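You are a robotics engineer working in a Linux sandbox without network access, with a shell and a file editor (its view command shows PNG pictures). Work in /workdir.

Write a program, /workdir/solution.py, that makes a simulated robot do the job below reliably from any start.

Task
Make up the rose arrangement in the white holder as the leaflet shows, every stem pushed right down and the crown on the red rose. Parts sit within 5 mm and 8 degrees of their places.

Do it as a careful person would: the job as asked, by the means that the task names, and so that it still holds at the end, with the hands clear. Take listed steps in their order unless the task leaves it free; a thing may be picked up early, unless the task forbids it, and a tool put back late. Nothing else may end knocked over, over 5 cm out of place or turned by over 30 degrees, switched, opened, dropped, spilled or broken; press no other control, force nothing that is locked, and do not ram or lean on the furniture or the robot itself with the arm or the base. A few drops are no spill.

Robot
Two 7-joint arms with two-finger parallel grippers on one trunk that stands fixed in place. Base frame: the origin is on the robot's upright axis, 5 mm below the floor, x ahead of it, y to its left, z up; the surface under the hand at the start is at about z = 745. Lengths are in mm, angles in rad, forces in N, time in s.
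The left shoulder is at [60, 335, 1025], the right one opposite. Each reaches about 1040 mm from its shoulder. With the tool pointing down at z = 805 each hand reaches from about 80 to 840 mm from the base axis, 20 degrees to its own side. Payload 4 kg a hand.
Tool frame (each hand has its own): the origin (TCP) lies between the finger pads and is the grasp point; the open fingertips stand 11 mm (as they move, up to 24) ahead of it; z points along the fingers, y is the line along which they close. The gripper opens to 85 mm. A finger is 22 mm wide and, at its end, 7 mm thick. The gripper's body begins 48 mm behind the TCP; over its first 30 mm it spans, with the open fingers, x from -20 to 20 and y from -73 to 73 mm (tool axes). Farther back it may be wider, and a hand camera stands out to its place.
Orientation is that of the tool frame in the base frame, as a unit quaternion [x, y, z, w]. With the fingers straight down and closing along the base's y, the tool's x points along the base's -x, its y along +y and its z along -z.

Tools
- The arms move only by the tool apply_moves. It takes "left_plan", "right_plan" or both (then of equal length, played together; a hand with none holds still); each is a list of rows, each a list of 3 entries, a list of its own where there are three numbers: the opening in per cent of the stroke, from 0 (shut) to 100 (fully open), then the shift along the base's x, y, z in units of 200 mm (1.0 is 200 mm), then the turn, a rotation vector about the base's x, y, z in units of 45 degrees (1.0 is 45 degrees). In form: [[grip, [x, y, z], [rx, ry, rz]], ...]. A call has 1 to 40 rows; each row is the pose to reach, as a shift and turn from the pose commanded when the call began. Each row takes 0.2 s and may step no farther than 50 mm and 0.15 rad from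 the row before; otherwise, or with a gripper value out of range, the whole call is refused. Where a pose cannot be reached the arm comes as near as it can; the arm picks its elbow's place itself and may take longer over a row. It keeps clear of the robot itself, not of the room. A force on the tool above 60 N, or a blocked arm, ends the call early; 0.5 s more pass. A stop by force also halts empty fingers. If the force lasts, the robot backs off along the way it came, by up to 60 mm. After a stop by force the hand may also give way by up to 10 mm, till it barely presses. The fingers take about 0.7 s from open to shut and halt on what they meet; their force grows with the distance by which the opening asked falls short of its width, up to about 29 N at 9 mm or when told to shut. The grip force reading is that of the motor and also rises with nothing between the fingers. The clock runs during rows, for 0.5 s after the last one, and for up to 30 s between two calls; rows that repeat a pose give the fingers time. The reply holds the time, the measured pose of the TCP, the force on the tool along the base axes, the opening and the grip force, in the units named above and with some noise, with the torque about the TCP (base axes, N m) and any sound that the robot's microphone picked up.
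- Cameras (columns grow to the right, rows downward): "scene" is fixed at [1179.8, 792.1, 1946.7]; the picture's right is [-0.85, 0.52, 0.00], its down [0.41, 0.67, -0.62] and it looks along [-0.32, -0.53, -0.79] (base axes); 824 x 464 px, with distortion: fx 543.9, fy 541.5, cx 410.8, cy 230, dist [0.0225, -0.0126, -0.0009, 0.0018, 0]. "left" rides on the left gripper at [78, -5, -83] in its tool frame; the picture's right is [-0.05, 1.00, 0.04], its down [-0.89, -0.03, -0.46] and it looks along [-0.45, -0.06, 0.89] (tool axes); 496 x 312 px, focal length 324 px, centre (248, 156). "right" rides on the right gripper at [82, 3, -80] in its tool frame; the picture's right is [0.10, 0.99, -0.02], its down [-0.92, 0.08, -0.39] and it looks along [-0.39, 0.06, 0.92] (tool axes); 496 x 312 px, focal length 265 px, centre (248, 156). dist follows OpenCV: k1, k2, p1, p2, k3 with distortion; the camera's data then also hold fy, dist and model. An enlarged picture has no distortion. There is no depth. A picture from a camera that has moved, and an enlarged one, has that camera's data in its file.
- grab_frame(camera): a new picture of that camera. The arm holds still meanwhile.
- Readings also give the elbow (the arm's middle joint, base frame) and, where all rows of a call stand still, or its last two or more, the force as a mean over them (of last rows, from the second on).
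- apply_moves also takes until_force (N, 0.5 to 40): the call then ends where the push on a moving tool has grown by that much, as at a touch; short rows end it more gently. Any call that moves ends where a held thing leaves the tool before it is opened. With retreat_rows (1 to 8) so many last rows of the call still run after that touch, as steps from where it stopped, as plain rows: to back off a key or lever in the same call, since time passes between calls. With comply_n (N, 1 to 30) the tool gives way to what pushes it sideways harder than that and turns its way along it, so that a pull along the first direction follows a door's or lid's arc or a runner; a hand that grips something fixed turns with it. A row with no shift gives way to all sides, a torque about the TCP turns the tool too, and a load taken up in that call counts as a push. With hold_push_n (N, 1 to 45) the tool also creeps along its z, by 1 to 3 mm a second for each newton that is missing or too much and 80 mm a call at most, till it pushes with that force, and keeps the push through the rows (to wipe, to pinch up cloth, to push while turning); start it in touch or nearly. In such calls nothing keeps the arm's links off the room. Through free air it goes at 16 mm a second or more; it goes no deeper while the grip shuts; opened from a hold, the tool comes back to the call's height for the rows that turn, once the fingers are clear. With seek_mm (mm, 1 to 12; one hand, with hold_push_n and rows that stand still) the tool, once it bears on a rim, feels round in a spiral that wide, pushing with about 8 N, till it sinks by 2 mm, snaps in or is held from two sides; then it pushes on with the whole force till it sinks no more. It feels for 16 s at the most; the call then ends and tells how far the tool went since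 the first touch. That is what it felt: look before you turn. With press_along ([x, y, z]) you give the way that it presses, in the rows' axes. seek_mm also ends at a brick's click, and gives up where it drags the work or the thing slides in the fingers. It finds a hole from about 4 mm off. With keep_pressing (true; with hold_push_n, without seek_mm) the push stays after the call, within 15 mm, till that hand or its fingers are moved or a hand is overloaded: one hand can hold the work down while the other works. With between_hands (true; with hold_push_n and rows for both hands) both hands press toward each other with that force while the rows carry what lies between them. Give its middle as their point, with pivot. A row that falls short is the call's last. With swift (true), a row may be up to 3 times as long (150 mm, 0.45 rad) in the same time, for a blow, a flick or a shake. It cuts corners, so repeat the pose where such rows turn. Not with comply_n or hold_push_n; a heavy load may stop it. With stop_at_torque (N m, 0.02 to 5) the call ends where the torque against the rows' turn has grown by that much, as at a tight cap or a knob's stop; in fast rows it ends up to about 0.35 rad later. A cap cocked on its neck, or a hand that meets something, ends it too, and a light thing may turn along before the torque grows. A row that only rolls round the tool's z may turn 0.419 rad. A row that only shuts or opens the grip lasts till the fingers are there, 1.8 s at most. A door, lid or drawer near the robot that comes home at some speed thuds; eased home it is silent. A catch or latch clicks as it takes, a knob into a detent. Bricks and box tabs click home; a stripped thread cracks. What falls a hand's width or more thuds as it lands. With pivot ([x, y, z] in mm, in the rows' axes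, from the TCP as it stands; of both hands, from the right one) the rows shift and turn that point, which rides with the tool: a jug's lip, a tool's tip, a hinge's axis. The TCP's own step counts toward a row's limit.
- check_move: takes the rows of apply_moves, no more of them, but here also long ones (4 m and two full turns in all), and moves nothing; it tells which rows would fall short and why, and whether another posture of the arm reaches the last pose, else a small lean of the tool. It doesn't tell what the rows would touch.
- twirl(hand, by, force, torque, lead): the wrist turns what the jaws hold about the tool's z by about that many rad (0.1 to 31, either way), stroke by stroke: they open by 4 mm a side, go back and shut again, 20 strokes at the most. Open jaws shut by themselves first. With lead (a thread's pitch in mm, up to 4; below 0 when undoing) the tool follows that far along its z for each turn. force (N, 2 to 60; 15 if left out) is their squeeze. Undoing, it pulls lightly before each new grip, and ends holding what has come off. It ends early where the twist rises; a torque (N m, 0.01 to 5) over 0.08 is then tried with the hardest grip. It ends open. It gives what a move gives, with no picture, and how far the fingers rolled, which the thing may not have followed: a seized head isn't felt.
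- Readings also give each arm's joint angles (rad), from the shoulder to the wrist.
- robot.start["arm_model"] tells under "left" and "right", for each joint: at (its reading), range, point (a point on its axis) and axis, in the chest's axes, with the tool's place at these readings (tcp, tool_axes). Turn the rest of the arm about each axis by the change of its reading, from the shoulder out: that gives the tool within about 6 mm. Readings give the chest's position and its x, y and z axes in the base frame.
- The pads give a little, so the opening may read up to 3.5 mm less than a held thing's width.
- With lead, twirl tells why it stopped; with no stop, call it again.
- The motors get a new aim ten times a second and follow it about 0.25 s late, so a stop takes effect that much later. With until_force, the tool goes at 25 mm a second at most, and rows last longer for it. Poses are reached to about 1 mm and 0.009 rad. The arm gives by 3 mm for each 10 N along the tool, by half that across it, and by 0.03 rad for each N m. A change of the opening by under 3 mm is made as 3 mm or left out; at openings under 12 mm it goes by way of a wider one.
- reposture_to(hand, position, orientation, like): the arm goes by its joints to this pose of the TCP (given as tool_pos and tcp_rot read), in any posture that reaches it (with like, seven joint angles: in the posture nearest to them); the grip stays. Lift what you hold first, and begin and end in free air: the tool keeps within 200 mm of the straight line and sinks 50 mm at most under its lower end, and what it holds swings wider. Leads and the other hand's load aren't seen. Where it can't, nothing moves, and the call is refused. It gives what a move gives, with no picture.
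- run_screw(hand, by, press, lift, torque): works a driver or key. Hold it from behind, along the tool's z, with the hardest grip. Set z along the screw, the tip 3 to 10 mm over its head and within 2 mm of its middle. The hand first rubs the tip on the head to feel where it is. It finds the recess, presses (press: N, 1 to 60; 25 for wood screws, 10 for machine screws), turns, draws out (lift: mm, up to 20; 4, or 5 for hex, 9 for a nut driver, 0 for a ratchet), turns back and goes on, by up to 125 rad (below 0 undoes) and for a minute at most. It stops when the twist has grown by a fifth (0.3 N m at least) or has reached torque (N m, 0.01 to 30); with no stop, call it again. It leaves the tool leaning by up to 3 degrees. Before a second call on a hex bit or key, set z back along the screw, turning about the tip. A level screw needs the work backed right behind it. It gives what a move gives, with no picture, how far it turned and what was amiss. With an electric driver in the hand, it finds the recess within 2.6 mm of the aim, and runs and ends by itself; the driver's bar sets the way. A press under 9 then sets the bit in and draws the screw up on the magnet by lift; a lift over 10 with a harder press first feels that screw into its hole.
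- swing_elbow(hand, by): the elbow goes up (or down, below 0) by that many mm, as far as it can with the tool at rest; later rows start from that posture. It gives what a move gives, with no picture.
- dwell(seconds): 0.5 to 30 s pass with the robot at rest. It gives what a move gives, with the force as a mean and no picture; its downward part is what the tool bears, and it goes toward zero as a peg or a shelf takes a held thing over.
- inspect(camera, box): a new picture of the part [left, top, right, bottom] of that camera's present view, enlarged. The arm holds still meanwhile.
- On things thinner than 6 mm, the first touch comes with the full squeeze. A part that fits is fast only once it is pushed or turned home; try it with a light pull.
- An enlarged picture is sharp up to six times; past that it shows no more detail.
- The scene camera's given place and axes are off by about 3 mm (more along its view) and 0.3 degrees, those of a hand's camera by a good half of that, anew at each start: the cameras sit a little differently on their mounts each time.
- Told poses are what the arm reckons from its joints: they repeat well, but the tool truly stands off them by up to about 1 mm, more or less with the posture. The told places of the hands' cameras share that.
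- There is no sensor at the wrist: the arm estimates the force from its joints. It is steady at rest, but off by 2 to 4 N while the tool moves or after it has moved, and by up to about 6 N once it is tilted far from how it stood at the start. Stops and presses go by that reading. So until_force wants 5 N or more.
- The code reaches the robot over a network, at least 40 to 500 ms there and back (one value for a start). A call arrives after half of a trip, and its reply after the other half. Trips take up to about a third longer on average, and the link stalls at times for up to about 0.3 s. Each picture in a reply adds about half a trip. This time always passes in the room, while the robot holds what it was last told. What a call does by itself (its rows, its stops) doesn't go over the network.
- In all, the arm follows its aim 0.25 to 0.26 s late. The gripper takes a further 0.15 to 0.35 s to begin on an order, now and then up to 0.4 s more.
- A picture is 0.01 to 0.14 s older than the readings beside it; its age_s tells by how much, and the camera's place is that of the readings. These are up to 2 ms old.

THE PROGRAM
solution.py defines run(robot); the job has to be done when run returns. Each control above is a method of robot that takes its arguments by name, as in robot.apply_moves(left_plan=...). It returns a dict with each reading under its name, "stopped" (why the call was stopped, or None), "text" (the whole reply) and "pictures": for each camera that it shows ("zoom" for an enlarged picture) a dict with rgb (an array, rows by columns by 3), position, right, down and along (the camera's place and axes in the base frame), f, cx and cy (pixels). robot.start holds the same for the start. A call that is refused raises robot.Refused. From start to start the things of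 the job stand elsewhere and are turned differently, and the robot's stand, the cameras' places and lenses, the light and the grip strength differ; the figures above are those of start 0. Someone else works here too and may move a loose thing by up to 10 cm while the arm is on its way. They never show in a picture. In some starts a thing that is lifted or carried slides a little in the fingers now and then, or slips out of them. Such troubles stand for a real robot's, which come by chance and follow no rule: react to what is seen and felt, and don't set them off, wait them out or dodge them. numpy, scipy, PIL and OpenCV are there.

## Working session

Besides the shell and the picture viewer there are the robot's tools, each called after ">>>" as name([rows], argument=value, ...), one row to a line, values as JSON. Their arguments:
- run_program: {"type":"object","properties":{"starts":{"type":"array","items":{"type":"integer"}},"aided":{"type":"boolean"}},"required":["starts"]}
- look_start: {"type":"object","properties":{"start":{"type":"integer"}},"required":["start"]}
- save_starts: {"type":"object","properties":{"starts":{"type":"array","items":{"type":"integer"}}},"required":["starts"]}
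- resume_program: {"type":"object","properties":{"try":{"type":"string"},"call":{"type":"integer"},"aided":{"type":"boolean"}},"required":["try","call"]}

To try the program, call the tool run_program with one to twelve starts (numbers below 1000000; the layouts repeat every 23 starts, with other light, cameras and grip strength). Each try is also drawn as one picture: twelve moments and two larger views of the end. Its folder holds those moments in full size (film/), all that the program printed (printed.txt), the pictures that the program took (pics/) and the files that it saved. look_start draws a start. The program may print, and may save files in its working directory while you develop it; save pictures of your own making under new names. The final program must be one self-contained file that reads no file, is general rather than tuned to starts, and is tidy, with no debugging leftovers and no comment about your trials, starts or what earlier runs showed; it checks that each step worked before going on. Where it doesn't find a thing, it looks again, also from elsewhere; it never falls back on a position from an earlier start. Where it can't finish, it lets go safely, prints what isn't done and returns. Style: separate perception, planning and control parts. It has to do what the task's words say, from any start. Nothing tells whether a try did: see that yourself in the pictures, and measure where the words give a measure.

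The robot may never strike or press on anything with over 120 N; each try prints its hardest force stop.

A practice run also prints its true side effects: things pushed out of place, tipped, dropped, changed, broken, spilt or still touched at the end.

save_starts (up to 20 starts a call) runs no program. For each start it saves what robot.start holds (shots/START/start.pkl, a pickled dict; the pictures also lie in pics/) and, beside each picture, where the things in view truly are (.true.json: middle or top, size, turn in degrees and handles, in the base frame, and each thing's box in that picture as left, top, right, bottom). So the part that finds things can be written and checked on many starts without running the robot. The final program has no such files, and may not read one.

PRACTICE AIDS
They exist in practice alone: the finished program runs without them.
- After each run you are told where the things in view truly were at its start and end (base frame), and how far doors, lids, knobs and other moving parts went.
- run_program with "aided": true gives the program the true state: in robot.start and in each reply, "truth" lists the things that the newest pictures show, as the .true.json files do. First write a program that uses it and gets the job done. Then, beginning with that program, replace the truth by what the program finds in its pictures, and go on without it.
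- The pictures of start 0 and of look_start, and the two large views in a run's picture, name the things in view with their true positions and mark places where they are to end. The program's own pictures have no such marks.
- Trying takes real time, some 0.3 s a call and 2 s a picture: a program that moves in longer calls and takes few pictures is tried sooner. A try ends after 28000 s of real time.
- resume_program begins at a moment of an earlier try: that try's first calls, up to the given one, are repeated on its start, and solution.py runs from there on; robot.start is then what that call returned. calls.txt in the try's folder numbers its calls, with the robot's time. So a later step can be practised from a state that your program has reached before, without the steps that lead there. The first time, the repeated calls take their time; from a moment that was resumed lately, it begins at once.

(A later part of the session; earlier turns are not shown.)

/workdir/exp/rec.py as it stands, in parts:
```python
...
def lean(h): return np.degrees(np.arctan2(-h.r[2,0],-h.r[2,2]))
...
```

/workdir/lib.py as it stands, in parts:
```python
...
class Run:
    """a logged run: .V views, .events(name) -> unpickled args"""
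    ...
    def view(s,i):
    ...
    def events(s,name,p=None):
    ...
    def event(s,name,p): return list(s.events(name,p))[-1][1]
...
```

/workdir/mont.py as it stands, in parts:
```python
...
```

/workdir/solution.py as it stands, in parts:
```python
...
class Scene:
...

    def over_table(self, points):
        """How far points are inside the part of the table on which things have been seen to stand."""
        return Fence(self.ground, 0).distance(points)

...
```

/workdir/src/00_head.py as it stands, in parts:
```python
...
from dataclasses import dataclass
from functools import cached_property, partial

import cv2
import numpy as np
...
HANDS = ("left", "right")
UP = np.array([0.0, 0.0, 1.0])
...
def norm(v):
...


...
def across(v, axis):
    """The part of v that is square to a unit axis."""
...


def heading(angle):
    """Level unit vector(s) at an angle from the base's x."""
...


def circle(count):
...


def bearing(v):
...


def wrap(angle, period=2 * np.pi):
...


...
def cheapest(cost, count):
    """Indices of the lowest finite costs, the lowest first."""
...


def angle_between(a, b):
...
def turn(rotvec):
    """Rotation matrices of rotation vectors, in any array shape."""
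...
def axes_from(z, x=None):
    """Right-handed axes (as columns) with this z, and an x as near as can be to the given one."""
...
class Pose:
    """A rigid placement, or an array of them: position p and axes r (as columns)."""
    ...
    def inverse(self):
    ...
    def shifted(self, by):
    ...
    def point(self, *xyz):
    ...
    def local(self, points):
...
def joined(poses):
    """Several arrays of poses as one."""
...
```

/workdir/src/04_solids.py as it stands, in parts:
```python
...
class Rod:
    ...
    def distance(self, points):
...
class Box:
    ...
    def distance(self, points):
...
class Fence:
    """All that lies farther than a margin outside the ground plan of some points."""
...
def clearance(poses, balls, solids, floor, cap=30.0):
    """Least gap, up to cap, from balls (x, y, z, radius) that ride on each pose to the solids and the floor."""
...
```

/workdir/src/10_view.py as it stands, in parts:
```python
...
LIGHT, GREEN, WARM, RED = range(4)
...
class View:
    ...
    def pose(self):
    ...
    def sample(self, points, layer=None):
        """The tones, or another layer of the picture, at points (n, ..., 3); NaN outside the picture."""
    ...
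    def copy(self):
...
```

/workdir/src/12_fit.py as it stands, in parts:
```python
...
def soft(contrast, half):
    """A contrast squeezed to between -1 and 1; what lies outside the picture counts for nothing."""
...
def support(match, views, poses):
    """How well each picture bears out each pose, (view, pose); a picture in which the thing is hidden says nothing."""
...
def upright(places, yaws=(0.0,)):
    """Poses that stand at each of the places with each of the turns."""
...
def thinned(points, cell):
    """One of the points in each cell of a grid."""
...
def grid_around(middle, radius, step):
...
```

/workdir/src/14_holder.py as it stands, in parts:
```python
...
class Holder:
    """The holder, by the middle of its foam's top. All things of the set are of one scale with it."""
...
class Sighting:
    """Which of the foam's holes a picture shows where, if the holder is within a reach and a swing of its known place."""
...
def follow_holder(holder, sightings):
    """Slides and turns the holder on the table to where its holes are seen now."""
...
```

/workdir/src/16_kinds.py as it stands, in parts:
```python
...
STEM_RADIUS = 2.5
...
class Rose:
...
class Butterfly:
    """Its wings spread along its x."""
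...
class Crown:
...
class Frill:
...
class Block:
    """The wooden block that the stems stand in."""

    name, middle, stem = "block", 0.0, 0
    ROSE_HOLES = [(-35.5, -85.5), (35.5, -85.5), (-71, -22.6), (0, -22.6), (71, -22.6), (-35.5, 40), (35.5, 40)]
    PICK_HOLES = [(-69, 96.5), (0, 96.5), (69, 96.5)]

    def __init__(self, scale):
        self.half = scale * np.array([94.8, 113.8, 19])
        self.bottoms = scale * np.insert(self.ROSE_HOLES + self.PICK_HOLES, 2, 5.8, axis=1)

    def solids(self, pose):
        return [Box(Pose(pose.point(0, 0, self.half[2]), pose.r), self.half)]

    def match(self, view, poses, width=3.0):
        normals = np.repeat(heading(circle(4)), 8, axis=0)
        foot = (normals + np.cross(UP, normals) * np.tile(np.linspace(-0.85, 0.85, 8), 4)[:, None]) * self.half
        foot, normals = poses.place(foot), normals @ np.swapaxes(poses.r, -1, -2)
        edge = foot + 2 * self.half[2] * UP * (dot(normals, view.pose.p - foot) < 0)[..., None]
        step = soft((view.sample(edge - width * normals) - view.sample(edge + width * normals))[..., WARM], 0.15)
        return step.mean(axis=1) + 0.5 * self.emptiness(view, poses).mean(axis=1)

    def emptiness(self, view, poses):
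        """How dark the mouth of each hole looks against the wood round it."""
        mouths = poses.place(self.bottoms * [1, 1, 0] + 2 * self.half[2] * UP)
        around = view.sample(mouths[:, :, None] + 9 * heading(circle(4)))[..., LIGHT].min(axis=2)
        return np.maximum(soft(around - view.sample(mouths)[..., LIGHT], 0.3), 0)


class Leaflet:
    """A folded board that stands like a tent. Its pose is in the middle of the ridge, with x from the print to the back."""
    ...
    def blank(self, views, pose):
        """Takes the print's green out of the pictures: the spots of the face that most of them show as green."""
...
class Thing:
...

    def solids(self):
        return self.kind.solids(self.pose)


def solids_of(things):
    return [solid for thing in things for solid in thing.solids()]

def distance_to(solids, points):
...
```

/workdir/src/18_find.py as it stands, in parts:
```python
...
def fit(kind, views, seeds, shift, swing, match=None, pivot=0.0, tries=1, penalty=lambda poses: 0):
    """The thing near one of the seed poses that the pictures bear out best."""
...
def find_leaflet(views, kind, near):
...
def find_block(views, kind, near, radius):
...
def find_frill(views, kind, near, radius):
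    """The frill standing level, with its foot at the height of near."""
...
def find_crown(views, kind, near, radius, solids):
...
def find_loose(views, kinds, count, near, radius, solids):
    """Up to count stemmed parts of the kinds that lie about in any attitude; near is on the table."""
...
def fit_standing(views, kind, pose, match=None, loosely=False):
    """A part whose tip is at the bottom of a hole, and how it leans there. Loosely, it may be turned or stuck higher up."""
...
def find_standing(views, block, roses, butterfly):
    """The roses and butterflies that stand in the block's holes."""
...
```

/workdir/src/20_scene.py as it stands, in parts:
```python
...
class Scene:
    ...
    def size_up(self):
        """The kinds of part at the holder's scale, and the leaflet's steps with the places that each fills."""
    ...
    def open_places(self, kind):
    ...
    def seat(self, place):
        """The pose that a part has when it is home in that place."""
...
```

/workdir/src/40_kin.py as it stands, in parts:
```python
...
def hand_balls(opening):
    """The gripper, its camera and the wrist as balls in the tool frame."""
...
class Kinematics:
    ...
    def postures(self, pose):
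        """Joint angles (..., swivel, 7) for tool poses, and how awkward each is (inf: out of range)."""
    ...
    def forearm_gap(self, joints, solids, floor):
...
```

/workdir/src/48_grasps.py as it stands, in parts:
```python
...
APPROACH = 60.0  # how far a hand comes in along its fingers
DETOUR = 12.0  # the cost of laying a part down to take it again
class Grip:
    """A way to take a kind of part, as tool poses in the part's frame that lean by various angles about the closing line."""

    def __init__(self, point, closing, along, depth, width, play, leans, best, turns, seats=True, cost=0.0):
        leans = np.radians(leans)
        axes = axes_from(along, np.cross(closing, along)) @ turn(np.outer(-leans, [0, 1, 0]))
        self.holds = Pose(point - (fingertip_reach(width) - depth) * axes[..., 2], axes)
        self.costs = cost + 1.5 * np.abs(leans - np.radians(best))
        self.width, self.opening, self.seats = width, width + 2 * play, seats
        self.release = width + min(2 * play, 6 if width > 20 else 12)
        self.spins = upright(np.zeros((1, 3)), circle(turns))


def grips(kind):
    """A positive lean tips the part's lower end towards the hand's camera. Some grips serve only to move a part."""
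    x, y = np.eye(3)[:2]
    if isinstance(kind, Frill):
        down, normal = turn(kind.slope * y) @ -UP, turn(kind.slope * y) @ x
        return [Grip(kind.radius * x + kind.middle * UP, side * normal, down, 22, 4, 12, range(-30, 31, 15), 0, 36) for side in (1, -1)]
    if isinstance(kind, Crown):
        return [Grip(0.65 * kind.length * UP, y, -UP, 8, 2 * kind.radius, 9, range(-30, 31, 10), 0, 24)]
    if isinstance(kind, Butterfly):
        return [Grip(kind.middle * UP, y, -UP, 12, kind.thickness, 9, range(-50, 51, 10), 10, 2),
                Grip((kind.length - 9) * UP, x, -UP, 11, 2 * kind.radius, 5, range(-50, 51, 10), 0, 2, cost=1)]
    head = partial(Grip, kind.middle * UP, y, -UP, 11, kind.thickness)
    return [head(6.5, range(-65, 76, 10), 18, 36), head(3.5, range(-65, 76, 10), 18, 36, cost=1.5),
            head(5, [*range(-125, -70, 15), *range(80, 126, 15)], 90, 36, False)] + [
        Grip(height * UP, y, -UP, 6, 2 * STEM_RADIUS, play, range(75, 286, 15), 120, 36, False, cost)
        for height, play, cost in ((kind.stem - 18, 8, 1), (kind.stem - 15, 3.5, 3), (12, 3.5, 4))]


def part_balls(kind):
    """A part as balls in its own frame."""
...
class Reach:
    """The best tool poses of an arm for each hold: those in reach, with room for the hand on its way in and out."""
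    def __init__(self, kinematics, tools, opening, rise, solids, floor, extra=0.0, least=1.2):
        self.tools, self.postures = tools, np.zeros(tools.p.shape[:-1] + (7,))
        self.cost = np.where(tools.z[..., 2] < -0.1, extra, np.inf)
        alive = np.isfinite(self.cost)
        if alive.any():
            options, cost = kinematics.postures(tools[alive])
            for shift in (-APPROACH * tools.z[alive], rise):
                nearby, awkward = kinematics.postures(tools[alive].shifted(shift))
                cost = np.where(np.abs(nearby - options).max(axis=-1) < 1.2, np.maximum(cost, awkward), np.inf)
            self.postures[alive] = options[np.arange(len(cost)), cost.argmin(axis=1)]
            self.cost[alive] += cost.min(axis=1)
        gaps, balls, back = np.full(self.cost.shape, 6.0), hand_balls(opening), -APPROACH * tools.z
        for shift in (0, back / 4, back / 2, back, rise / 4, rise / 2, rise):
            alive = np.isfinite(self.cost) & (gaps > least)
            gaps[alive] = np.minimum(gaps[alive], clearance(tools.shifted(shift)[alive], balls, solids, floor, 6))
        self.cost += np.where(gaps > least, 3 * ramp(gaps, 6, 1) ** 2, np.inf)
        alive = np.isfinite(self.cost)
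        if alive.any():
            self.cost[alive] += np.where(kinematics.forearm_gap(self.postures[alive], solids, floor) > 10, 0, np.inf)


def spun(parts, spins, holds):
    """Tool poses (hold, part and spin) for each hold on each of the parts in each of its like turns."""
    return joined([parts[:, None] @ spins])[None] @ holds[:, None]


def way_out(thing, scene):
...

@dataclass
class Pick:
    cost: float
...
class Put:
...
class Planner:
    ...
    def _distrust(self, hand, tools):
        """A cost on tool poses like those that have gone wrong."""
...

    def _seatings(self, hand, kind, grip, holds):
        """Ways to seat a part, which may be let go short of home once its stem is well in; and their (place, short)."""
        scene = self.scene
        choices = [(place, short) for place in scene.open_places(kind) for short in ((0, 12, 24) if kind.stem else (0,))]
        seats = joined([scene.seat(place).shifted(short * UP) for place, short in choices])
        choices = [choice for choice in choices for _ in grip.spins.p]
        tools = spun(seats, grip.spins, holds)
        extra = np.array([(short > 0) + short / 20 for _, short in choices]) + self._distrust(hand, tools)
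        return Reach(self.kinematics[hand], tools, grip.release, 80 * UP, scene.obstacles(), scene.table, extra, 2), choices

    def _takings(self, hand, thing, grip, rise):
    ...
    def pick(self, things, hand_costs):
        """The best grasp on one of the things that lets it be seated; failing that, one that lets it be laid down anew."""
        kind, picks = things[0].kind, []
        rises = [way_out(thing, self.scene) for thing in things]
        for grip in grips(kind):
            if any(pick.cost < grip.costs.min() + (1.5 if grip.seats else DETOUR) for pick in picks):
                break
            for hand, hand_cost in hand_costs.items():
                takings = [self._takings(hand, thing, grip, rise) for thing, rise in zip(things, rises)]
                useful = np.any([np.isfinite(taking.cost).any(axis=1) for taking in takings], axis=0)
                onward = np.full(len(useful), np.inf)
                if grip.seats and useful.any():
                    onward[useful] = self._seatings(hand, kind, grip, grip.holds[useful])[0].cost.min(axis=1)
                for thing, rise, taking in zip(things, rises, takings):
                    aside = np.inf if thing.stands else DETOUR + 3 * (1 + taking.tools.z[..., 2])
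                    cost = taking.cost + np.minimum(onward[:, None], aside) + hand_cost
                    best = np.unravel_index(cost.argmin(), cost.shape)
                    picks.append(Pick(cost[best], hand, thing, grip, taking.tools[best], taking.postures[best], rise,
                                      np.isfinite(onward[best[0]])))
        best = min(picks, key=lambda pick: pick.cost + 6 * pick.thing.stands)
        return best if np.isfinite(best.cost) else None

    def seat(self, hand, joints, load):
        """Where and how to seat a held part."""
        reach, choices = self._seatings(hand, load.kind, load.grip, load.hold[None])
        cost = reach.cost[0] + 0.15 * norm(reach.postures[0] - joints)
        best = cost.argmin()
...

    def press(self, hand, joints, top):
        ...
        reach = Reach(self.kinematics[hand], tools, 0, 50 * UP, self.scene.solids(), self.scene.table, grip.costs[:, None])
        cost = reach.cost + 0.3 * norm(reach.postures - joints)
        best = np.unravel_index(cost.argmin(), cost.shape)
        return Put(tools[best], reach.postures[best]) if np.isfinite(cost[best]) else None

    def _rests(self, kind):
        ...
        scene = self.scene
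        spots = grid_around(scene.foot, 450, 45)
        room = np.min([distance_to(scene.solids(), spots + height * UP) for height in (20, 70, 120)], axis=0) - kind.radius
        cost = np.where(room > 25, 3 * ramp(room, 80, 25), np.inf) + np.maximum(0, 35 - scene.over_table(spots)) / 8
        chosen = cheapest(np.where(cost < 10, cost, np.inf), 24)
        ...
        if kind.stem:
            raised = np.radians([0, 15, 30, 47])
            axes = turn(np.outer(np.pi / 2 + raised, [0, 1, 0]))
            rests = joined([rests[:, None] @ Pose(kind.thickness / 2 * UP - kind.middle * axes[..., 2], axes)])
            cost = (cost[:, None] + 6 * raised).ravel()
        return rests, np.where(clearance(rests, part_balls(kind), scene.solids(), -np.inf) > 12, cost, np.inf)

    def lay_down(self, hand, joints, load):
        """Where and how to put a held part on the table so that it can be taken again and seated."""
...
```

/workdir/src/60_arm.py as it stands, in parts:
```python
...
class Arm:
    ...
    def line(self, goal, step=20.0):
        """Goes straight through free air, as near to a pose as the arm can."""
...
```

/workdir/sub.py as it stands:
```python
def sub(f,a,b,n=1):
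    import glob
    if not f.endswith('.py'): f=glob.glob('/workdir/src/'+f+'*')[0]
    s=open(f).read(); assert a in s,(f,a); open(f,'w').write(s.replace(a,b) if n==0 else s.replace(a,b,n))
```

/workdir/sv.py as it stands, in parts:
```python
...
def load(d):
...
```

```bash
cd /workdir && cat > t.py <<'EOF'
from lib import *
np.set_printoptions(precision=2,suppress=True,linewidth=200)
S={}
for r in ('013_60','013_58','013_55','013_54','013_63','013_47','013_49','013_67'):
    R=Run(r); seen=set()
    for p,(s,V) in R.events('take_stock'):
        if p in seen or len(V)>8 or not s.block: continue
        seen.add(p); s.size_up(); b=find_block(V,s.block.kind,s.foot,520) or s.block
        for k in range(10):
            kind=s.butterfly if k>6 else s.red if k==4 else s.cream
            T=[t for v in V for t in v.truth if kind.name[:3] in t['name'] and t['tilt']<10]
            tip=b.pose.place(b.kind.bottoms)[k]; t=fit_standing(V,kind,Pose(tip,b.pose.r))
            S.setdefault((kind.name,any(norm((x['centre']-tip)[:2])<15 for x in T)),[]).append(t.best+t.second)
        if len(seen)>4: break
    for p,(s,V,kind,place) in R.events('check_place'):
        if kind.stem:
            places=s.open_places(kind)
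            if kind.name=='butterfly': kind=Butterfly(s.holder.scale)
            for q in places:
                t=fit_standing(V,kind,s.seat(q),None,True); S.setdefault(('seat',kind.name,q==place),[]).append(t.best+t.second); S.setdefault(('best',kind.name,q==place),[]).append(t.best)
                if q==place: S.setdefault(('z',kind.name),[]).append(t.pose.p[2]-s.seat(q).p[2])
for k in sorted(S,key=str): v=np.sort(S[k]); print(k,len(v),v[:5],v[-5:])
EOF
time python3 t.py | head -40
```

```text
('best', 'butterfly', False) 18 [0.08 0.09 0.09 0.1  0.12] [0.19 0.25 0.26 0.27 0.28]
('best', 'butterfly', True) 16 [0.61 0.61 0.61 0.63 0.65] [0.76 0.77 0.8  0.81 0.85]
('best', 'cream rose', False) 110 [0. 0. 0. 0. 0.] [0.79 0.8  0.81 0.81 0.82]
('best', 'cream rose', True) 42 [0.82 0.86 0.87 0.87 0.88] [0.97 0.97 0.98 0.98 1.  ]
('best', 'red rose', True) 6 [0.78 0.82 0.83 0.84 0.84] [0.82 0.83 0.84 0.84 0.85]
('butterfly', False) 22 [0.02 0.05 0.07 0.07 0.08] [0.16 0.19 0.23 0.23 0.28]
('butterfly', True) 74 [0.14 0.34 0.41 0.48 0.51] [1.51 1.52 1.53 1.59 1.6 ]
('cream rose', False) 162 [0.24 0.25 0.28 0.3  0.3 ] [0.86 0.88 0.9  0.97 1.1 ]
('cream rose', True) 30 [0.76 0.81 0.82 0.82 0.83] [1.63 1.64 1.64 1.69 1.8 ]
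('red rose', False) 20 [0. 0. 0. 0. 0.] [0. 0. 0. 0. 0.]
('red rose', True) 12 [0.58 1.17 1.41 1.45 1.46] [1.59 1.61 1.61 1.62 1.62]
('seat', 'butterfly', False) 18 [0.09 0.13 0.13 0.13 0.13] [0.29 0.31 0.33 0.35 0.35]
('seat', 'butterfly', True) 16 [0.97 0.98 1.09 1.18 1.19] [1.47 1.5  1.53 1.57 1.59]
('seat', 'cream rose', False) 110 [0. 0. 0. 0. 0.] [0.79 0.8  0.81 0.81 0.82]
('seat', 'cream rose', True) 42 [1.54 1.64 1.66 1.68 1.69] [1.87 1.88 1.89 1.89 1.91]
('seat', 'red rose', True) 6 [1.47 1.58 1.59 1.65 1.67] [1.58 1.59 1.65 1.67 1.68]
('z', 'butterfly') 16 [-0.48 -0.38 -0.29 -0.18 -0.15] [0.02 0.05 0.18 0.26 0.66]
('z', 'cream rose') 42 [-0.19 -0.17 -0.13 -0.12 -0.07] [1.25 1.27 1.66 1.75 2.22]
('z', 'red rose') 6 [1.18 1.41 1.62 1.82 1.83] [1.41 1.62 1.82 1.83 1.83]
real	1m11.267s
user	1m11.753s
sys	0m1.496s
```

```bash
cd /workdir && cat > e.py <<'EOF'
from sub import sub
sub('16','''        return step.mean(axis=1) + 0.5 * self.emptiness(view, poses).mean(axis=1)

    def emptiness(self, view, poses):
        """How dark the mouth of each hole looks against the wood round it."""
''','')
sub('16','''        return np.maximum(soft(around - view.sample(mouths)[..., LIGHT], 0.3), 0)
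''','''        return step.mean(axis=1) + 0.5 * np.maximum(soft(around - view.sample(mouths)[..., LIGHT], 0.3), 0).mean(axis=1)
''')
sub('16','''        self.stands = False
''','''        self.clarity, self.stands = self.best + self.second, False
''')
sub('18','([butterfly], 0.85)','([butterfly], 0.45)')
sub('18','key=lambda t: t.best + t.second','key=lambda thing: thing.clarity')
sub('18','thing.best + thing.second','thing.clarity',0)
sub('18','''    if thing.stands:
        found = fit_standing(every, kind, thing.pose, match)''','''    if thing.stands and kind.stem:
        found = fit_standing(every, kind, Pose(thing.pose.p, axes_from(UP, thing.pose.x)))''')
sub('18','if thing.stands and isinstance(kind, Rose) else','if thing.stands and kind.stem else')
sub('18','pose, match=None, loosely=False','pose, loosely=False')
sub('18','match or kind.head_match, tries=1 + loosely','kind.head_match, tries=2')
sub('18','np.radians(range(-90, 90, 10) if loosely else [0]))','np.radians(range(-90, 90, 10) if isinstance(kind, Butterfly) else [0]))')
sub('18','and how it leans there. Loosely, it may be turned or stuck higher up.','and how it leans and is turned there. Loosely, it may be stuck higher up.')
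sub('18','''        return 10 * np.maximum(0, angle_between(poses.z, UP) - 0.08 - 0.004 * height) + 0.05 * norm(aside) ** 2 + 0.008 * height
''','''        lean = np.maximum(0, angle_between(poses.z, UP) - 0.08 - 0.004 * height)
        return 10 * lean + 0.05 * norm(aside) ** 2 + 0.008 * height + 0.3 * np.minimum(angle_between(poses.x, pose.x), 0.7)
''')
EOF
python3 e.py; cat > src/20_scene.py <<'EOF'


# ---------------------------------------------------------------- Perception: what is where

class Scene:
    """All that is known of the things on the table, and which places of the arrangement are filled.

    A place is "frill", "crown", the number of a hole in the foam, or the coordinates of a hole in the block.
    """

    EXTENT = 520
    ROBOT_PLACE = [(x, y, 0) for x, reach in ((-200, 760), (150, 760), (420, 560)) for y in (-reach, reach)]

    def __init__(self, holder):
        self.holder, self.leaflet, self.block = holder, None, None
        self.loose, self.seated, self.phantoms, self.surveyed = [], {}, [], False
        self.ground = holder.top + 70 * heading(circle(8))
        self.size_up()

    def size_up(self):
        """The kinds of part at the holder's scale, and the leaflet's steps with the places that each fills."""
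        scale = self.holder.scale
        self.frill, self.cream, self.red = Frill(scale), Rose("cream", scale), Rose("red", scale)
        self.butterfly, self.crown = Butterfly(scale), Crown(scale)
        self.steps = {self.frill: ["frill"], self.cream: Holder.RING, self.red: Holder.CENTRE,
                      self.butterfly: Holder.OUTER, self.crown: ["crown"]}

    table = property(lambda self: self.holder.table)
    foot = property(lambda self: np.r_[self.holder.top[:2], self.table])
    fixtures = property(lambda self: [thing for thing in (self.leaflet, self.block) if thing] + list(self.seated.values()))

    def solids(self, without=None):
        return self.holder.solids() + solids_of(thing for thing in self.fixtures + self.loose if thing is not without)

    def obstacles(self, without=None):
        """The solids, and the unknown room beyond the robot's place and the things."""
        return self.solids(without) + [Fence(np.vstack([self.ground, self.ROBOT_PLACE]), 150)]

    def open_places(self, kind):
        return [place for place in self.steps[kind] if place not in self.seated]

    def block_places(self):
        """The holes of the block that have room round them."""
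        holes = [tuple(bottom) for bottom in self.block.kind.bottoms] if self.block else []
        column = np.outer([35, 70, 115], UP)
        return [hole for hole in holes if distance_to(self.solids(self.block), self.seat(hole).p + column).min() > 35]

    def next_kind(self):
        return next((kind for kind in self.steps if self.open_places(kind)), None)

    def spares(self, kind):
        return [thing for thing in self.loose if thing.kind is kind]

    def lacking(self, kind):
        return len(self.open_places(kind)) - len(self.spares(kind))

    def seat(self, place):
        """The pose that a part has when it is home in that place."""
        holder = self.holder
        if place == "frill":
            return Pose(self.foot + holder.DISH * holder.scale * UP, np.eye(3))
        if place == "crown":
            return self.seat(Holder.CENTRE[0]).shifted((self.red.length - self.red.bud) * UP)
        if isinstance(place, tuple):
            return Pose(self.block.pose.point(*place), np.eye(3))
        return Pose(holder.holes[place] - holder.DEPTH * holder.scale * UP, turn((holder.ANGLES[place] + holder.yaw + np.pi / 2) * UP))

    def mouth(self, place):
        """Where a part first meets its place, as a shift from its seat. The crown meets a rose that may lean."""
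        if place == "crown":
            return self.seated[Holder.CENTRE[0]].pose.point(0, 0, self.red.length) - self.seat(place).p
        depth = Block.DEPTH if isinstance(place, tuple) else Holder.HEIGHT - Holder.DISH if place == "frill" else Holder.DEPTH
        return depth * self.holder.scale * UP

    def flaws(self, place):
        """How far the head of a seated part is too high and aside (mm), and how far the part is turned wrong."""
        thing, seat = self.seated[place], self.seat(place)
        off = thing.middle - seat.point(0, 0, thing.kind.middle)
        turned = wrap(bearing(thing.pose.x) - bearing(seat.x), np.pi) if thing.kind is self.butterfly else 0.0
        return off[2], norm(off[:2]), turned

    def over_table(self, points):
        """How far points are inside the part of the table on which things have been seen to stand."""
        return Fence(self.ground, 0).distance(points)

    def find_fixtures(self, views):
        """Finds the leaflet and the block. One that is known counts as moved only if two pictures say so."""
        def latest(old, new):
            moved = old and new and np.sum(np.diff(support(old.kind.match, views, joined([old.pose, new.pose]))) > 0.15) > 1
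            return new if moved or not old else old

        self.leaflet = latest(self.leaflet, find_leaflet(views, Leaflet(self.table), self.foot))
        block = latest(self.block, find_block(views, Block(self.holder.scale), self.foot, self.EXTENT))
        if block is not self.block:
            self.block, self.loose = block, [thing for thing in self.loose if not thing.stands]
            self.ground = np.vstack([self.ground, block.pose.place(heading(circle(8)) * block.kind.half)])
        if self.leaflet:
            self.ground = np.vstack([self.ground, self.leaflet.pose.p])

    def take_stock(self, views):
        """Finds all that isn't seated, keeping in mind what these pictures miss; tells whether nothing is lacking."""
        foot, roses = self.foot, [self.cream, self.red]
        self.find_fixtures(views)
        earlier, self.loose = self.loose, []
        self.admit(find_standing(views, self.block, roses, self.butterfly) if self.block else [])
        if self.lacking(self.frill):
            self.admit([find_frill(views, self.frill, foot, self.EXTENT)])
        views = [view.copy() for view in views]
        if self.leaflet:
            self.leaflet.kind.blank(views, self.leaflet.pose)
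        self.admit([thing for thing in earlier if thing.stands])
        if self.lacking(self.crown):
            self.admit([find_crown(views, self.crown, foot, self.EXTENT, self.solids() + solids_of(self.phantoms))])
        for kinds in (roses, [self.butterfly]):
            count = sum(self.lacking(kind) for kind in kinds)
            if count:
                self.admit(find_loose(views, kinds, count + 1, foot, self.EXTENT + 150, self.solids()))
        self.admit(earlier)
        self.ground, self.surveyed = thinned(np.vstack([self.ground] + [thing.middle for thing in self.loose]), 10), True
        return self.leaflet and self.block and not any(self.lacking(kind) for kind in self.steps)

    def admit(self, things):
        """Adds parts that aren't known yet, keeping the clearest where there are more than the set has left."""
        known = self.loose + self.phantoms
        new = [thing for thing in things if thing and not any(thing.is_like(rival) for rival in known)]
        ranked, self.loose = sorted(self.loose + new, key=lambda thing: -thing.clarity), []
        for thing in ranked:
            if self.lacking(thing.kind) > 0:
                self.loose.append(thing)

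    def track_holder(self, views):
        """Follows the holder, which may have been nudged or moved; tells whether its place is sure."""
        holder, frill = self.holder, self.seated.get("frill")
        before, trial = Pose(holder.top, turn(holder.yaw * UP)), copy.copy(holder)
        empty = [number for number in range(len(holder.holes)) if number not in self.seated]

        def sighted(reach, swing, least):
            every = [Sighting(view, trial, reach, swing, empty) for view in views if empty]
            return sorted((sighting for sighting in every if len(sighting.numbers) >= least), key=lambda sighting: -len(sighting.numbers))

        sightings = sighted(7, 0.12, 5) if frill else sighted(130, np.pi / 3, 5)
        if frill and not sightings:
            rim = fit(self.frill, views, frill.pose, [2, 2, 0], 0)
            rim = rim if rim.clarity > 0.4 else find_frill(views, self.frill, frill.pose.p, 150)
            if rim is None:
                return False
            moved = norm(rim.pose.p - frill.pose.p) > 5
            trial.top = holder.top + moved * (rim.pose.p - frill.pose.p)
            sightings = sighted(7, np.pi if moved else 0.12, min(len(empty), 2 + moved))
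            if moved and empty and not sightings:
                return False
            holder.top = trial.top
        if sightings:
            follow_holder(holder, sightings)
        motion = Pose(holder.top, turn(holder.yaw * UP)) @ before.inverse()
        for thing in self.seated.values():
            thing.pose = motion @ thing.pose
        return bool(frill or sightings)

    def check_place(self, views, kind, place):
        """Books a part as seated, and how it sits, if two pictures show it in its place; tells whether they do."""
        seat = self.seat(place)
        if kind.stem:
            thing = fit_standing(views, kind, seat, loosely=True)
        else:
            thing = fit(kind, views, upright(grid_around(seat.p, 8, 2)), 1.5, 0.03, penalty=lambda poses: angle_between(poses.z, UP) ** 2)
        thing.stands = thing.second > (0.4 if isinstance(kind, Rose) else 0.2) and thing.best > 0.45
        if thing.stands:
            self.seated[place] = thing
        return thing.stands
EOF
cat > e.py <<'EOF'
from sub import sub
sub('16','''    name, middle, stem = "block", 0.0, 0
''','''    name, middle, stem = "block", 0.0, 0
    DEPTH = 32.2
''')
sub('16','self.ROSE_HOLES + self.PICK_HOLES, 2, 5.8, axis=1','self.ROSE_HOLES + self.PICK_HOLES, 2, 38 - self.DEPTH, axis=1')
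sub('16','''    def solids(self):
        return self.kind.solids(self.pose)
''','''    def solids(self):
        return self.kind.solids(self.pose)

    def is_like(self, rival):
        return self.kind is rival.kind and norm(self.middle - rival.middle) < self.kind.radius
''')
# ---- planner
sub('48','''turns, seats=True, cost=0.0):''','''turns, seats=True, cost=0.0, feel=0.0):''')
sub('48','''    """A way to take a kind of part, as tool poses in the part's frame that lean by various angles about the closing line."""
''','''    """A way to take a kind of part, as tool poses in the part's frame that lean by various angles about the closing line.

    The fingertips go a depth past the point, and feel their way on from there if the part may lie flat on something.
    """
''')
sub('48','self.width, self.opening, self.seats = width, width + 2 * play, seats','self.width, self.opening, self.seats, self.feel = width, width + 2 * play, seats, feel')
sub('48','''        return [Grip(0.65 * kind.length * UP, y, -UP, 8, 2 * kind.radius, 9, range(-30, 31, 10), 0, 24)]
''','''        return [Grip(0.65 * kind.length * UP, y, -UP, 8, 2 * kind.radius, play, range(-30, 31, 10), 0, 24, cost=cost)
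                for play, cost in ((8, 0), (4, 1.5))]
''')
sub('48','''                Grip((kind.length - 9) * UP, x, -UP, 11, 2 * kind.radius, 5, range(-50, 51, 10), 0, 2, cost=1)]
''','''                Grip((kind.length - 16) * UP, y, -UP, 12, kind.thickness, 9, [-75, -62, 62, 75], 10, 2)] + [
            Grip(height * UP, x, -UP, -6, kind.thickness, 7, [lean - 12, lean, lean + 12], lean, 2, False, cost + (lean < 0), 10)
            for height, cost in ((kind.stem - 19, 0), (kind.stem - 35, 2), (20, 6)) for lean in (72, -72)]
''')
sub('48','''    return [head(6.5, range(-65, 76, 10), 18, 36), head(3.5, range(-65, 76, 10), 18, 36, cost=1.5),
            head(5, [*range(-125, -70, 15), *range(80, 126, 15)], 90, 36, False)] + [
        Grip(height * UP, y, -UP, 6, 2 * STEM_RADIUS, play, range(75, 286, 15), 120, 36, False, cost)
        for height, play, cost in ((kind.stem - 18, 8, 1), (kind.stem - 15, 3.5, 3), (12, 3.5, 4))]
''','''    square = [head(6.5, range(-65, 76, 10), 18, 36), head(3.5, range(-65, 76, 10), 18, 36, cost=1.5),
              head(5, [*range(-125, -70, 15), *range(80, 126, 15)], 90, 36, False)]
    pinches = [Grip(height * UP, y, -UP, 6, 2 * STEM_RADIUS, play, range(75, 286, 15), 120, 36, False, cost)
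               for height, play, cost in ((kind.stem - 18, 8, 1), (kind.stem - 15, 3.5, 3), (12, 3.5, 4))]
    skewed = [Grip(kind.middle * UP, skew @ y, skew @ -UP, 11, kind.thickness, 5, range(-120, 121, 15), 60, 36, False, 4)
              for skew in turn(np.outer([0.5, -0.5, 0.8, -0.8], x))]
    return square + pinches + skewed
''')
sub('48','''    def _seatings(self, hand, kind, grip, holds):
        """Ways to seat a part, which may be let go short of home once its stem is well in; and their (place, short)."""
        scene = self.scene
        choices = [(place, short) for place in scene.open_places(kind) for short in ((0, 12, 24) if kind.stem else (0,))]
        seats = joined([scene.seat(place).shifted(short * UP) for place, short in choices])
        choices = [choice for choice in choices for _ in grip.spins.p]
        tools = spun(seats, grip.spins, holds)
''','''    def _seatings(self, hand, kind, grip, holds, in_block=False):
        """Ways to seat a part, which may be let go short of home once its stem is well in; and their (place, short)."""
        scene, spins = self.scene, grip.spins
        choices = [(place, short) for place in scene.open_places(kind) for short in ((0, 12, 24) if kind.stem else (0,))]
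        if in_block:
            choices, spins = [(place, short) for place in scene.block_places() for short in (0, 12)], upright(np.zeros((1, 3)), circle(24))
        seats = joined([scene.seat(place).shifted(short * UP) for place, short in choices])
        choices = [choice for choice in choices for _ in spins.p]
        tools = spun(seats, spins, holds)
''')
sub('48','''    def seat(self, hand, joints, load):
        """Where and how to seat a held part."""
        reach, choices = self._seatings(hand, load.kind, load.grip, load.hold[None])
''','''    def regrip(self, thing, hand_costs):
        """The best grasp on a seated part that is only to be set straight."""
        picks = []
        for grip in (grip for grip in grips(thing.kind) if grip.seats):
            for hand, hand_cost in hand_costs.items():
                taking = self._takings(hand, thing, grip, 5 * UP)
                cost, tool, posture = taking.best(hand_cost)
                picks.append(Pick(cost, hand, thing, grip, tool, posture, 0 * UP, True))
        return least_costly(picks)

    def shove(self, things, hand_costs):
        """A stroke of the fingertips that pushes one of the things out of a tight spot; the pick's rise is the stroke."""
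        scene, picks = self.scene, []
        ways = heading(circle(24))
        strokes = ways[:, None] * np.arange(10, 141, 10)[:, None]
        grip = Grip(np.zeros(3), [0, 1, 0], -UP, 0, 14, 0, [0], 0, 12)
        slants = turn(np.vstack([np.zeros(3)] + [slant * heading(circle(12)) for slant in (0.3, 0.6, 0.9)]))
        holds = spun(Pose(np.zeros((len(slants), 3)), slants), grip.spins, grip.holds)[0]
        for thing in things:
            solids, balls = scene.solids(thing), part_balls(thing.kind)
            gaps = clearance(thing.pose.shifted(strokes), balls, solids, -np.inf) - min(0, clearance(thing.pose, balls, solids, -np.inf))
            ends = thing.middle + strokes
            merit = np.minimum(scene.room(ends, thing), 90) + np.minimum(scene.over_table(ends) - 30, 0) - 0.15 * norm(strokes)
            merit = np.where((np.minimum.accumulate(gaps, axis=1) > -7) & (norm(strokes) > 35), merit, -np.inf)
            height = max(thing.middle[2] - 10, scene.table + 3.5)
            for way in cheapest(-merit.max(axis=1), 8):
                for (hand, hand_cost), run_up in product(hand_costs.items(), (16, 40, 65)):
                    tools = holds.shifted(np.r_[thing.middle[:2], height] - (thing.kind.radius + run_up) * ways[way])
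                    stroke = strokes[way, merit[way].argmax()] + (run_up - 8) * ways[way]
                    extra = 2 * np.abs(tools.y @ ways[way]) + 2 * tools.z[:, 2] + run_up / 25 + self._distrust(hand, tools)
                    approach = tools.shifted(-np.arange(0, APPROACH, 10)[:, None, None] * tools.z)
                    extra += np.where(clearance(approach, hand_balls(grip.opening), thing.solids(), -np.inf).min(axis=0) > 2, 0, np.inf)
                    reach = Reach(self.kinematics[hand], tools, grip.opening, stroke, scene.obstacles(thing), scene.table, extra)
                    leave = Reach(self.kinematics[hand], tools.shifted(stroke), grip.opening, -stroke, scene.obstacles(thing), scene.table, reach.cost)
                    cost, tool, posture = reach.best(hand_cost - merit[way].max() / 10 + np.where(np.isfinite(leave.cost), 0, np.inf))
                    picks.append(Pick(cost, hand, thing, grip, tool, posture, stroke, False))
        return least_costly(picks)

    def seat(self, hand, joints, load, in_block=False):
        """Where and how to seat a held part, in the arrangement or in the block."""
        if in_block and not self.scene.block_places():
            return None
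        reach, choices = self._seatings(hand, load.kind, load.grip, load.hold[None], in_block)
''')
sub('48','''            self.cost[alive] += np.where(kinematics.forearm_gap(self.postures[alive], solids, floor) > 10, 0, np.inf)
''','''            self.cost[alive] += np.where(kinematics.forearm_gap(self.postures[alive], solids, floor) > 10, 0, np.inf)

    def best(self, extra):
        """The lowest cost with something added, and its tool pose and posture."""
        cost = self.cost + extra
        best = np.unravel_index(cost.argmin(), cost.shape)
        return cost[best], self.tools[best], self.postures[best]
''')
sub('48','''        cost = reach.cost + 0.3 * norm(reach.postures - joints)
        best = np.unravel_index(cost.argmin(), cost.shape)
        return Put(tools[best], reach.postures[best]) if np.isfinite(cost[best]) else None
''','''        cost, tool, posture = reach.best(0.3 * norm(reach.postures - joints))
        return Put(tool, posture) if np.isfinite(cost) else None
''')
sub('48','''@dataclass
class Load:''','''def least_costly(picks):
    return min((pick for pick in picks if np.isfinite(pick.cost)), key=lambda pick: pick.cost + 6 * pick.thing.stands, default=None)


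@dataclass
class Load:''')
sub('48','''        best = min(picks, key=lambda pick: pick.cost + 6 * pick.thing.stands)
        return best if np.isfinite(best.cost) else None
''','''        return least_costly(picks)
''')
sub('48','''aside = np.inf if thing.stands else DETOUR + 3''','''aside = DETOUR * (1 + thing.stands) + 3''')
sub('48','''        room = np.min([distance_to(scene.solids(), spots + height * UP) for height in (20, 70, 120)], axis=0) - kind.radius
''','''        room = scene.room(spots) - kind.radius
''')
sub('48','''            raised = np.radians([0, 15, 30, 47])
            axes = turn(np.outer(np.pi / 2 + raised, [0, 1, 0]))
            rests = joined([rests[:, None] @ Pose(kind.thickness / 2 * UP - kind.middle * axes[..., 2], axes)])
            cost = (cost[:, None] + 6 * raised).ravel()
''','''            raised = np.radians([-35, -17, 0, 15, 30, 47])
            axes, balls = turn(np.outer(np.pi / 2 + raised, [0, 1, 0])), part_balls(kind)
            sunk = np.max(balls[:, 3] - axes[:, 2] @ balls[:, :3].T, axis=1)
            rests = joined([rests[:, None] @ Pose(np.outer(sunk, UP) - kind.middle * across(axes[..., 2], UP), axes)])
            cost = (cost[:, None] + 6 * np.abs(raised)).ravel()
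''')
sub('20','''    def over_table(self, points):''','''    def room(self, spots, without=None):
        """How far it is from the air over spots of the table to the nearest solid."""
        return np.min([distance_to(self.solids(without), across(spots, UP) + (self.table + height) * UP) for height in (20, 70, 120)], axis=0)

    def over_table(self, points):''')
sub('00','from functools import cached_property, partial\n','from functools import cached_property, partial\nfrom itertools import product\n')
EOF
python3 e.py; cat > t.py <<'EOF'
from lib import *
np.set_printoptions(precision=1,suppress=True,linewidth=200)
for r,p in (('013_46',76),('013_67',92),('013_54',136)):
    R=Run(r); P,things,hc=R.event('pick',p); s=P.scene; t=things[0]
    for f in (P.pick,P.shove):
        t0=time.time(); k=f(things,hc); print(r,f.__name__,k and (k.hand,round(k.cost,1),k.direct,k.grip.opening,'at',k.tool.point(0,0,20)-t.middle,'z',k.tool.z,'y',k.tool.y,k.rise),'%.1fs'%(time.time()-t0))
        if k and f==P.pick:
            s.loose.remove(t); load=Load(t.kind,k.grip,t.pose.inverse()@k.tool); t0=time.time()
            for u in (P.seat(k.hand,k.posture,load),P.seat(k.hand,k.posture,load,True),P.lay_down(k.hand,k.posture,load)): print('   ',u and (u.place,u.short,u.tool.p,u.tool.z),'%.1fs'%(time.time()-t0))
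            s.loose.append(t)
R=Run('013_49'); P,*a=R.event('lay_down',44); u=P.lay_down(*a); print(u and (u.tool.p,u.tool.z))
EOF
python3 t.py | head -20
```

```text
013_46 pick ('right', np.float64(18.5), np.False_, np.float64(54.5309801334698), 'at', array([ 0.6,  4.5, -7.7]), 'z', array([ 0.1,  0.5, -0.9]), 'y', array([ 1. , -0.3, -0.1]), array([-11.1, -19.3,  55.7])) 0.2s
    None 0.8s
    None 0.8s
    (None, 0.0, array([ 435.3, -168.7,  778. ]), array([-0.4,  0. , -0.9])) 0.8s
013_46 shove ('right', np.float64(-0.7), False, 14, 'at', array([-29.3,  25.8,  -6.3]), 'z', array([ 0.5,  0.3, -0.8]), 'y', array([ 0.5, -0.9, -0. ]), array([ 69.3, -69.3,   0. ])) 1.9s
013_67 pick None 0.2s
013_67 shove None 1.7s
013_54 pick ('left', np.float64(12.4), np.False_, 19.0, 'at', array([-31.4,  19. ,  10.2]), 'z', array([-0.3,  0.1, -0.9]), 'y', array([ 0.5,  0.9, -0. ]), array([ 0.,  0., 60.])) 0.0s
    None 0.1s
    ((np.float64(-37.26383423535947), np.float64(-89.7481078062883), np.float64(6.088175734227744)), 0, array([406.7, 121.4, 838.9]), array([ 0.5,  0.8, -0.3])) 0.1s
    None 0.1s
013_54 shove ('right', np.float64(-7.5), False, 14, 'at', array([-20.9, -36.2,   4.6]), 'z', array([ 0.,  0., -1.]), 'y', array([ 0.9, -0.5,  0. ]), array([34. , 58.9,  0. ])) 1.4s
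(array([634. , 570.9, 763.2]), array([ 0.7, -0.4, -0.5]))
```

```bash
cd /workdir && cat > e.py <<'EOF'
import re
s=open('src/48_grasps.py').read()
a=s.index('    def shove('); b=s.index('    def seat(')
s=s[:a]+'''    def shove(self, things, hand_costs):
        """A stroke of the fingertips that pushes one of the things out of a tight spot; the pick's rise is the stroke."""
        return least_costly(self._shove(thing, way, run_up, hand, hand_costs[hand])
                            for thing, way, run_up, hand in product(things, heading(circle(24)), (16, 40, 65), HANDS))

    def _shove(self, thing, way, run_up, hand, hand_cost):
        scene, grip = self.scene, Grip(np.zeros(3), [0, 1, 0], -UP, 0, 14, 0, [0], 0, 18)
        solids, part, fingers = scene.obstacles(thing), part_balls(thing.kind), hand_balls(grip.opening)
        strokes = np.outer(range(0, 141, 10), way)
        gaps = clearance(thing.pose.shifted(strokes), part, solids, -np.inf)
        strokes = strokes[np.minimum.accumulate(gaps) > min(0, gaps[0]) - 7]
        slants = turn(np.vstack([np.zeros(3)] + [slant * heading(circle(18)) for slant in (0.25, 0.5, 0.75, 1)]))
        tools = spun(Pose(0 * slants[:, 0], slants), grip.spins, grip.holds)[0].shifted(
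            np.r_[thing.middle[:2], max(thing.middle[2] - 5, scene.table + 3.5)] - (thing.kind.radius + run_up) * way)
        extra = 2 * np.abs(tools.y @ way) + 2 * tools.z[:, 2] + run_up / 25 + self._distrust(hand, tools) if len(strokes) > 3 else np.inf
        reach = Reach(self.kinematics[hand], tools, grip.opening, 0 * UP, solids + thing.solids(), scene.table, extra + hand_cost)
        some = cheapest(reach.cost, 150) if np.isfinite(reach.cost).any() else [0]
        path = tools[some].shifted((strokes + (run_up - 10) * way)[:, None])
        clear = np.all([clearance(path.shifted(-back * path.z), fingers, solids, scene.table, 4) > 1.5 for back in (0, 25, 50)], axis=0)
        ends = thing.middle + strokes
        gain = np.minimum(scene.room(ends, thing), 90) + np.minimum(scene.over_table(ends) - 30, 0) - 0.2 * np.abs(norm(strokes) - 70)
        cost = np.where(np.logical_and.accumulate(clear) & (norm(strokes) > 25)[:, None], reach.cost[some] - gain[:, None] / 10, np.inf)
        length, k = np.unravel_index(cost.argmin(), cost.shape)
        return Pick(cost.min(), hand, thing, grip, tools[some[k]], reach.postures[some[k]], strokes[length] + (run_up - 10) * way, False)

'''+s[b:]
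open('src/48_grasps.py','w').write(s)
EOF
python3 e.py; sed -i 's/np.set_printoptions(/np.set_printoptions(legacy="1.25",/' t.py; python3 t.py | grep shove | head -20
```

```text
013_46 shove ('right', -4.4, False, 14, 'at', array([-35.8,  17.6,  -1.7]), 'z', array([ 0.6,  0.3, -0.7]), 'y', array([ 0.4, -0.9, -0.1]), array([117.8, -68. ,   0. ])) 9.9s
013_67 shove None 5.7s
013_54 shove ('right', -8.4, False, 14, 'at', array([-20.9, -36.2,   4.6]), 'z', array([ 0.,  0., -1.]), 'y', array([ 0.9, -0.5,  0. ]), array([38. , 65.8,  0. ])) 6.1s
```

```bash
cd /workdir && cat > t2.py <<'EOF'
from lib import *
np.set_printoptions(legacy="1.25",precision=1,suppress=True,linewidth=200)
R=Run('013_67'); P,things,hc=R.event('pick',92); s=P.scene; t=things[0]; B=s.block.pose
print('tip',B.local(t.pose.p),'mid',B.local(t.middle),'holder',B.local(s.foot),[(x.kind.name[:3],B.local(x.middle)) for x in s.loose], 'shoulders',[B.local(k.shoulder) for k in P.kinematics.values()],'leaf',B.local(s.leaflet.pose.p))
grip=Grip(np.zeros(3), [0, 1, 0], -UP, 0, 14, 0, [0], 0, 18)
slants = turn(np.vstack([np.zeros(3)] + [slant * heading(circle(18)) for slant in (0.25, 0.5, 0.75, 1)]))
H=spun(Pose(0 * slants[:, 0], slants), grip.spins, grip.holds)[0]
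for way in heading(circle(24)):
    g=clearance(t.pose.shifted(np.outer(range(0,141,10),way)),part_balls(t.kind),s.obstacles(t),-np.inf); n=(np.minimum.accumulate(g)>min(0,g[0])-7).sum(); o=[]
    if n<3: continue
    for ru in (16,40,65):
        T=H.shifted(t.middle-5*UP-(t.kind.radius+ru)*way); c=clearance(T,hand_balls(14),s.obstacles(),s.table); ok=np.isfinite(P.kinematics['right'].postures(T)[1]).any(axis=1)
        o.append('%.1f n%d ik%d'%(c.max(),(c>1.2).sum(),(ok&(c>1.2)).sum()))
    print(way@B.r,n,o)
for g in grips(t.kind):
    T=spun(t.pose[None],g.spins,g.holds); c=clearance(T,hand_balls(g.opening),s.obstacles(t),s.table); print('%.1f'%c.max(),end=' ')
EOF
python3 t2.py | head -30
```

```text
tip [-112.   -61.8   23.6] mid [-122.3    6.4   22.7] holder [-249.9  -38.9    0. ] [('red', array([ 77.1, -27.2, 100.7])), ('cro', array([-188.4, -259.3,   10.4])), ('cre', array([-122.3,    6.4,   22.7])), ('but', array([-62.9, 104.7, 126.9])), ('but', array([  2.8,  92.6, 126.9])), ('but', array([-137.2,  -20.8,    4.9]))] shoulders [array([ 155.3, -722.3,  284.6]), array([ 465.9, -140.1,  284.6])] leaf [-307.1  307.8  276.4]
[-0.9  0.5  0. ] 15 ['-18.5 n0 ik0', '-21.8 n0 ik0', '-21.8 n0 ik0']
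[-1.   0.2  0. ] 15 ['-18.5 n0 ik0', '-21.8 n0 ik0', '-21.8 n0 ik0']
[-1. -0.  0.] 9 ['-18.5 n0 ik0', '-21.8 n0 ik0', '-21.8 n0 ik0']
[-1.  -0.3  0. ] 8 ['-16.0 n0 ik0', '-21.8 n0 ik0', '-21.8 n0 ik0']
[-0.8 -0.5  0. ] 8 ['-15.2 n0 ik0', '-20.8 n0 ik0', '-21.8 n0 ik0']
[-0.7 -0.7  0. ] 15 ['-14.3 n0 ik0', '-17.4 n0 ik0', '-21.6 n0 ik0']
[-0.5 -0.9  0. ] 15 ['-6.2 n0 ik0', '-12.6 n0 ik0', '-16.3 n0 ik0']
[-0.2 -1.   0. ] 15 ['-0.5 n0 ik0', '-0.2 n0 ik0', '-2.8 n0 ik0']
[ 0. -1.  0.] 15 ['1.7 n5 ik5', '9.5 n23 ik9', '11.2 n67 ik35']
[ 0.3 -1.   0. ] 7 ['4.8 n3 ik3', '12.2 n19 ik4', '14.0 n61 ik34']
[ 0.5 -0.8  0. ] 4 ['1.9 n4 ik4', '10.9 n9 ik6', '11.7 n28 ik19']
[ 0.7 -0.7  0. ] 3 ['0.0 n0 ik0', '1.7 n4 ik4', '7.0 n9 ik5']
[ 0.9 -0.5  0. ] 3 ['-3.3 n0 ik0', '2.4 n3 ik3', '1.9 n2 ik2']
[0.8 0.5 0. ] 3 ['-1.9 n0 ik0', '-2.5 n0 ik0', '-12.1 n0 ik0']
[0.7 0.7 0. ] 3 ['-1.0 n0 ik0', '0.8 n0 ik0', '-3.1 n0 ik0']
[0.5 0.9 0. ] 4 ['2.1 n1 ik1', '4.8 n6 ik6', '6.4 n22 ik22']
[0.2 1.  0. ] 9 ['-1.4 n0 ik0', '5.3 n9 ik9', '8.1 n46 ik46']
[-0.  1.  0.] 15 ['-2.7 n0 ik0', '0.7 n0 ik0', '7.3 n16 ik14']
[-0.3  1.   0. ] 15 ['-3.7 n0 ik0', '-7.5 n0 ik0', '-12.7 n0 ik0']
[-0.5  0.8  0. ] 15 ['-11.0 n0 ik0', '-15.2 n0 ik0', '-19.8 n0 ik0']
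[-0.7  0.7  0. ] 15 ['-16.3 n0 ik0', '-20.0 n0 ik0', '-21.8 n0 ik0']
-14.7 -12.2 -14.3 -5.9 -4.0 -3.2 -11.8 -11.8 -8.0 -8.0 
```

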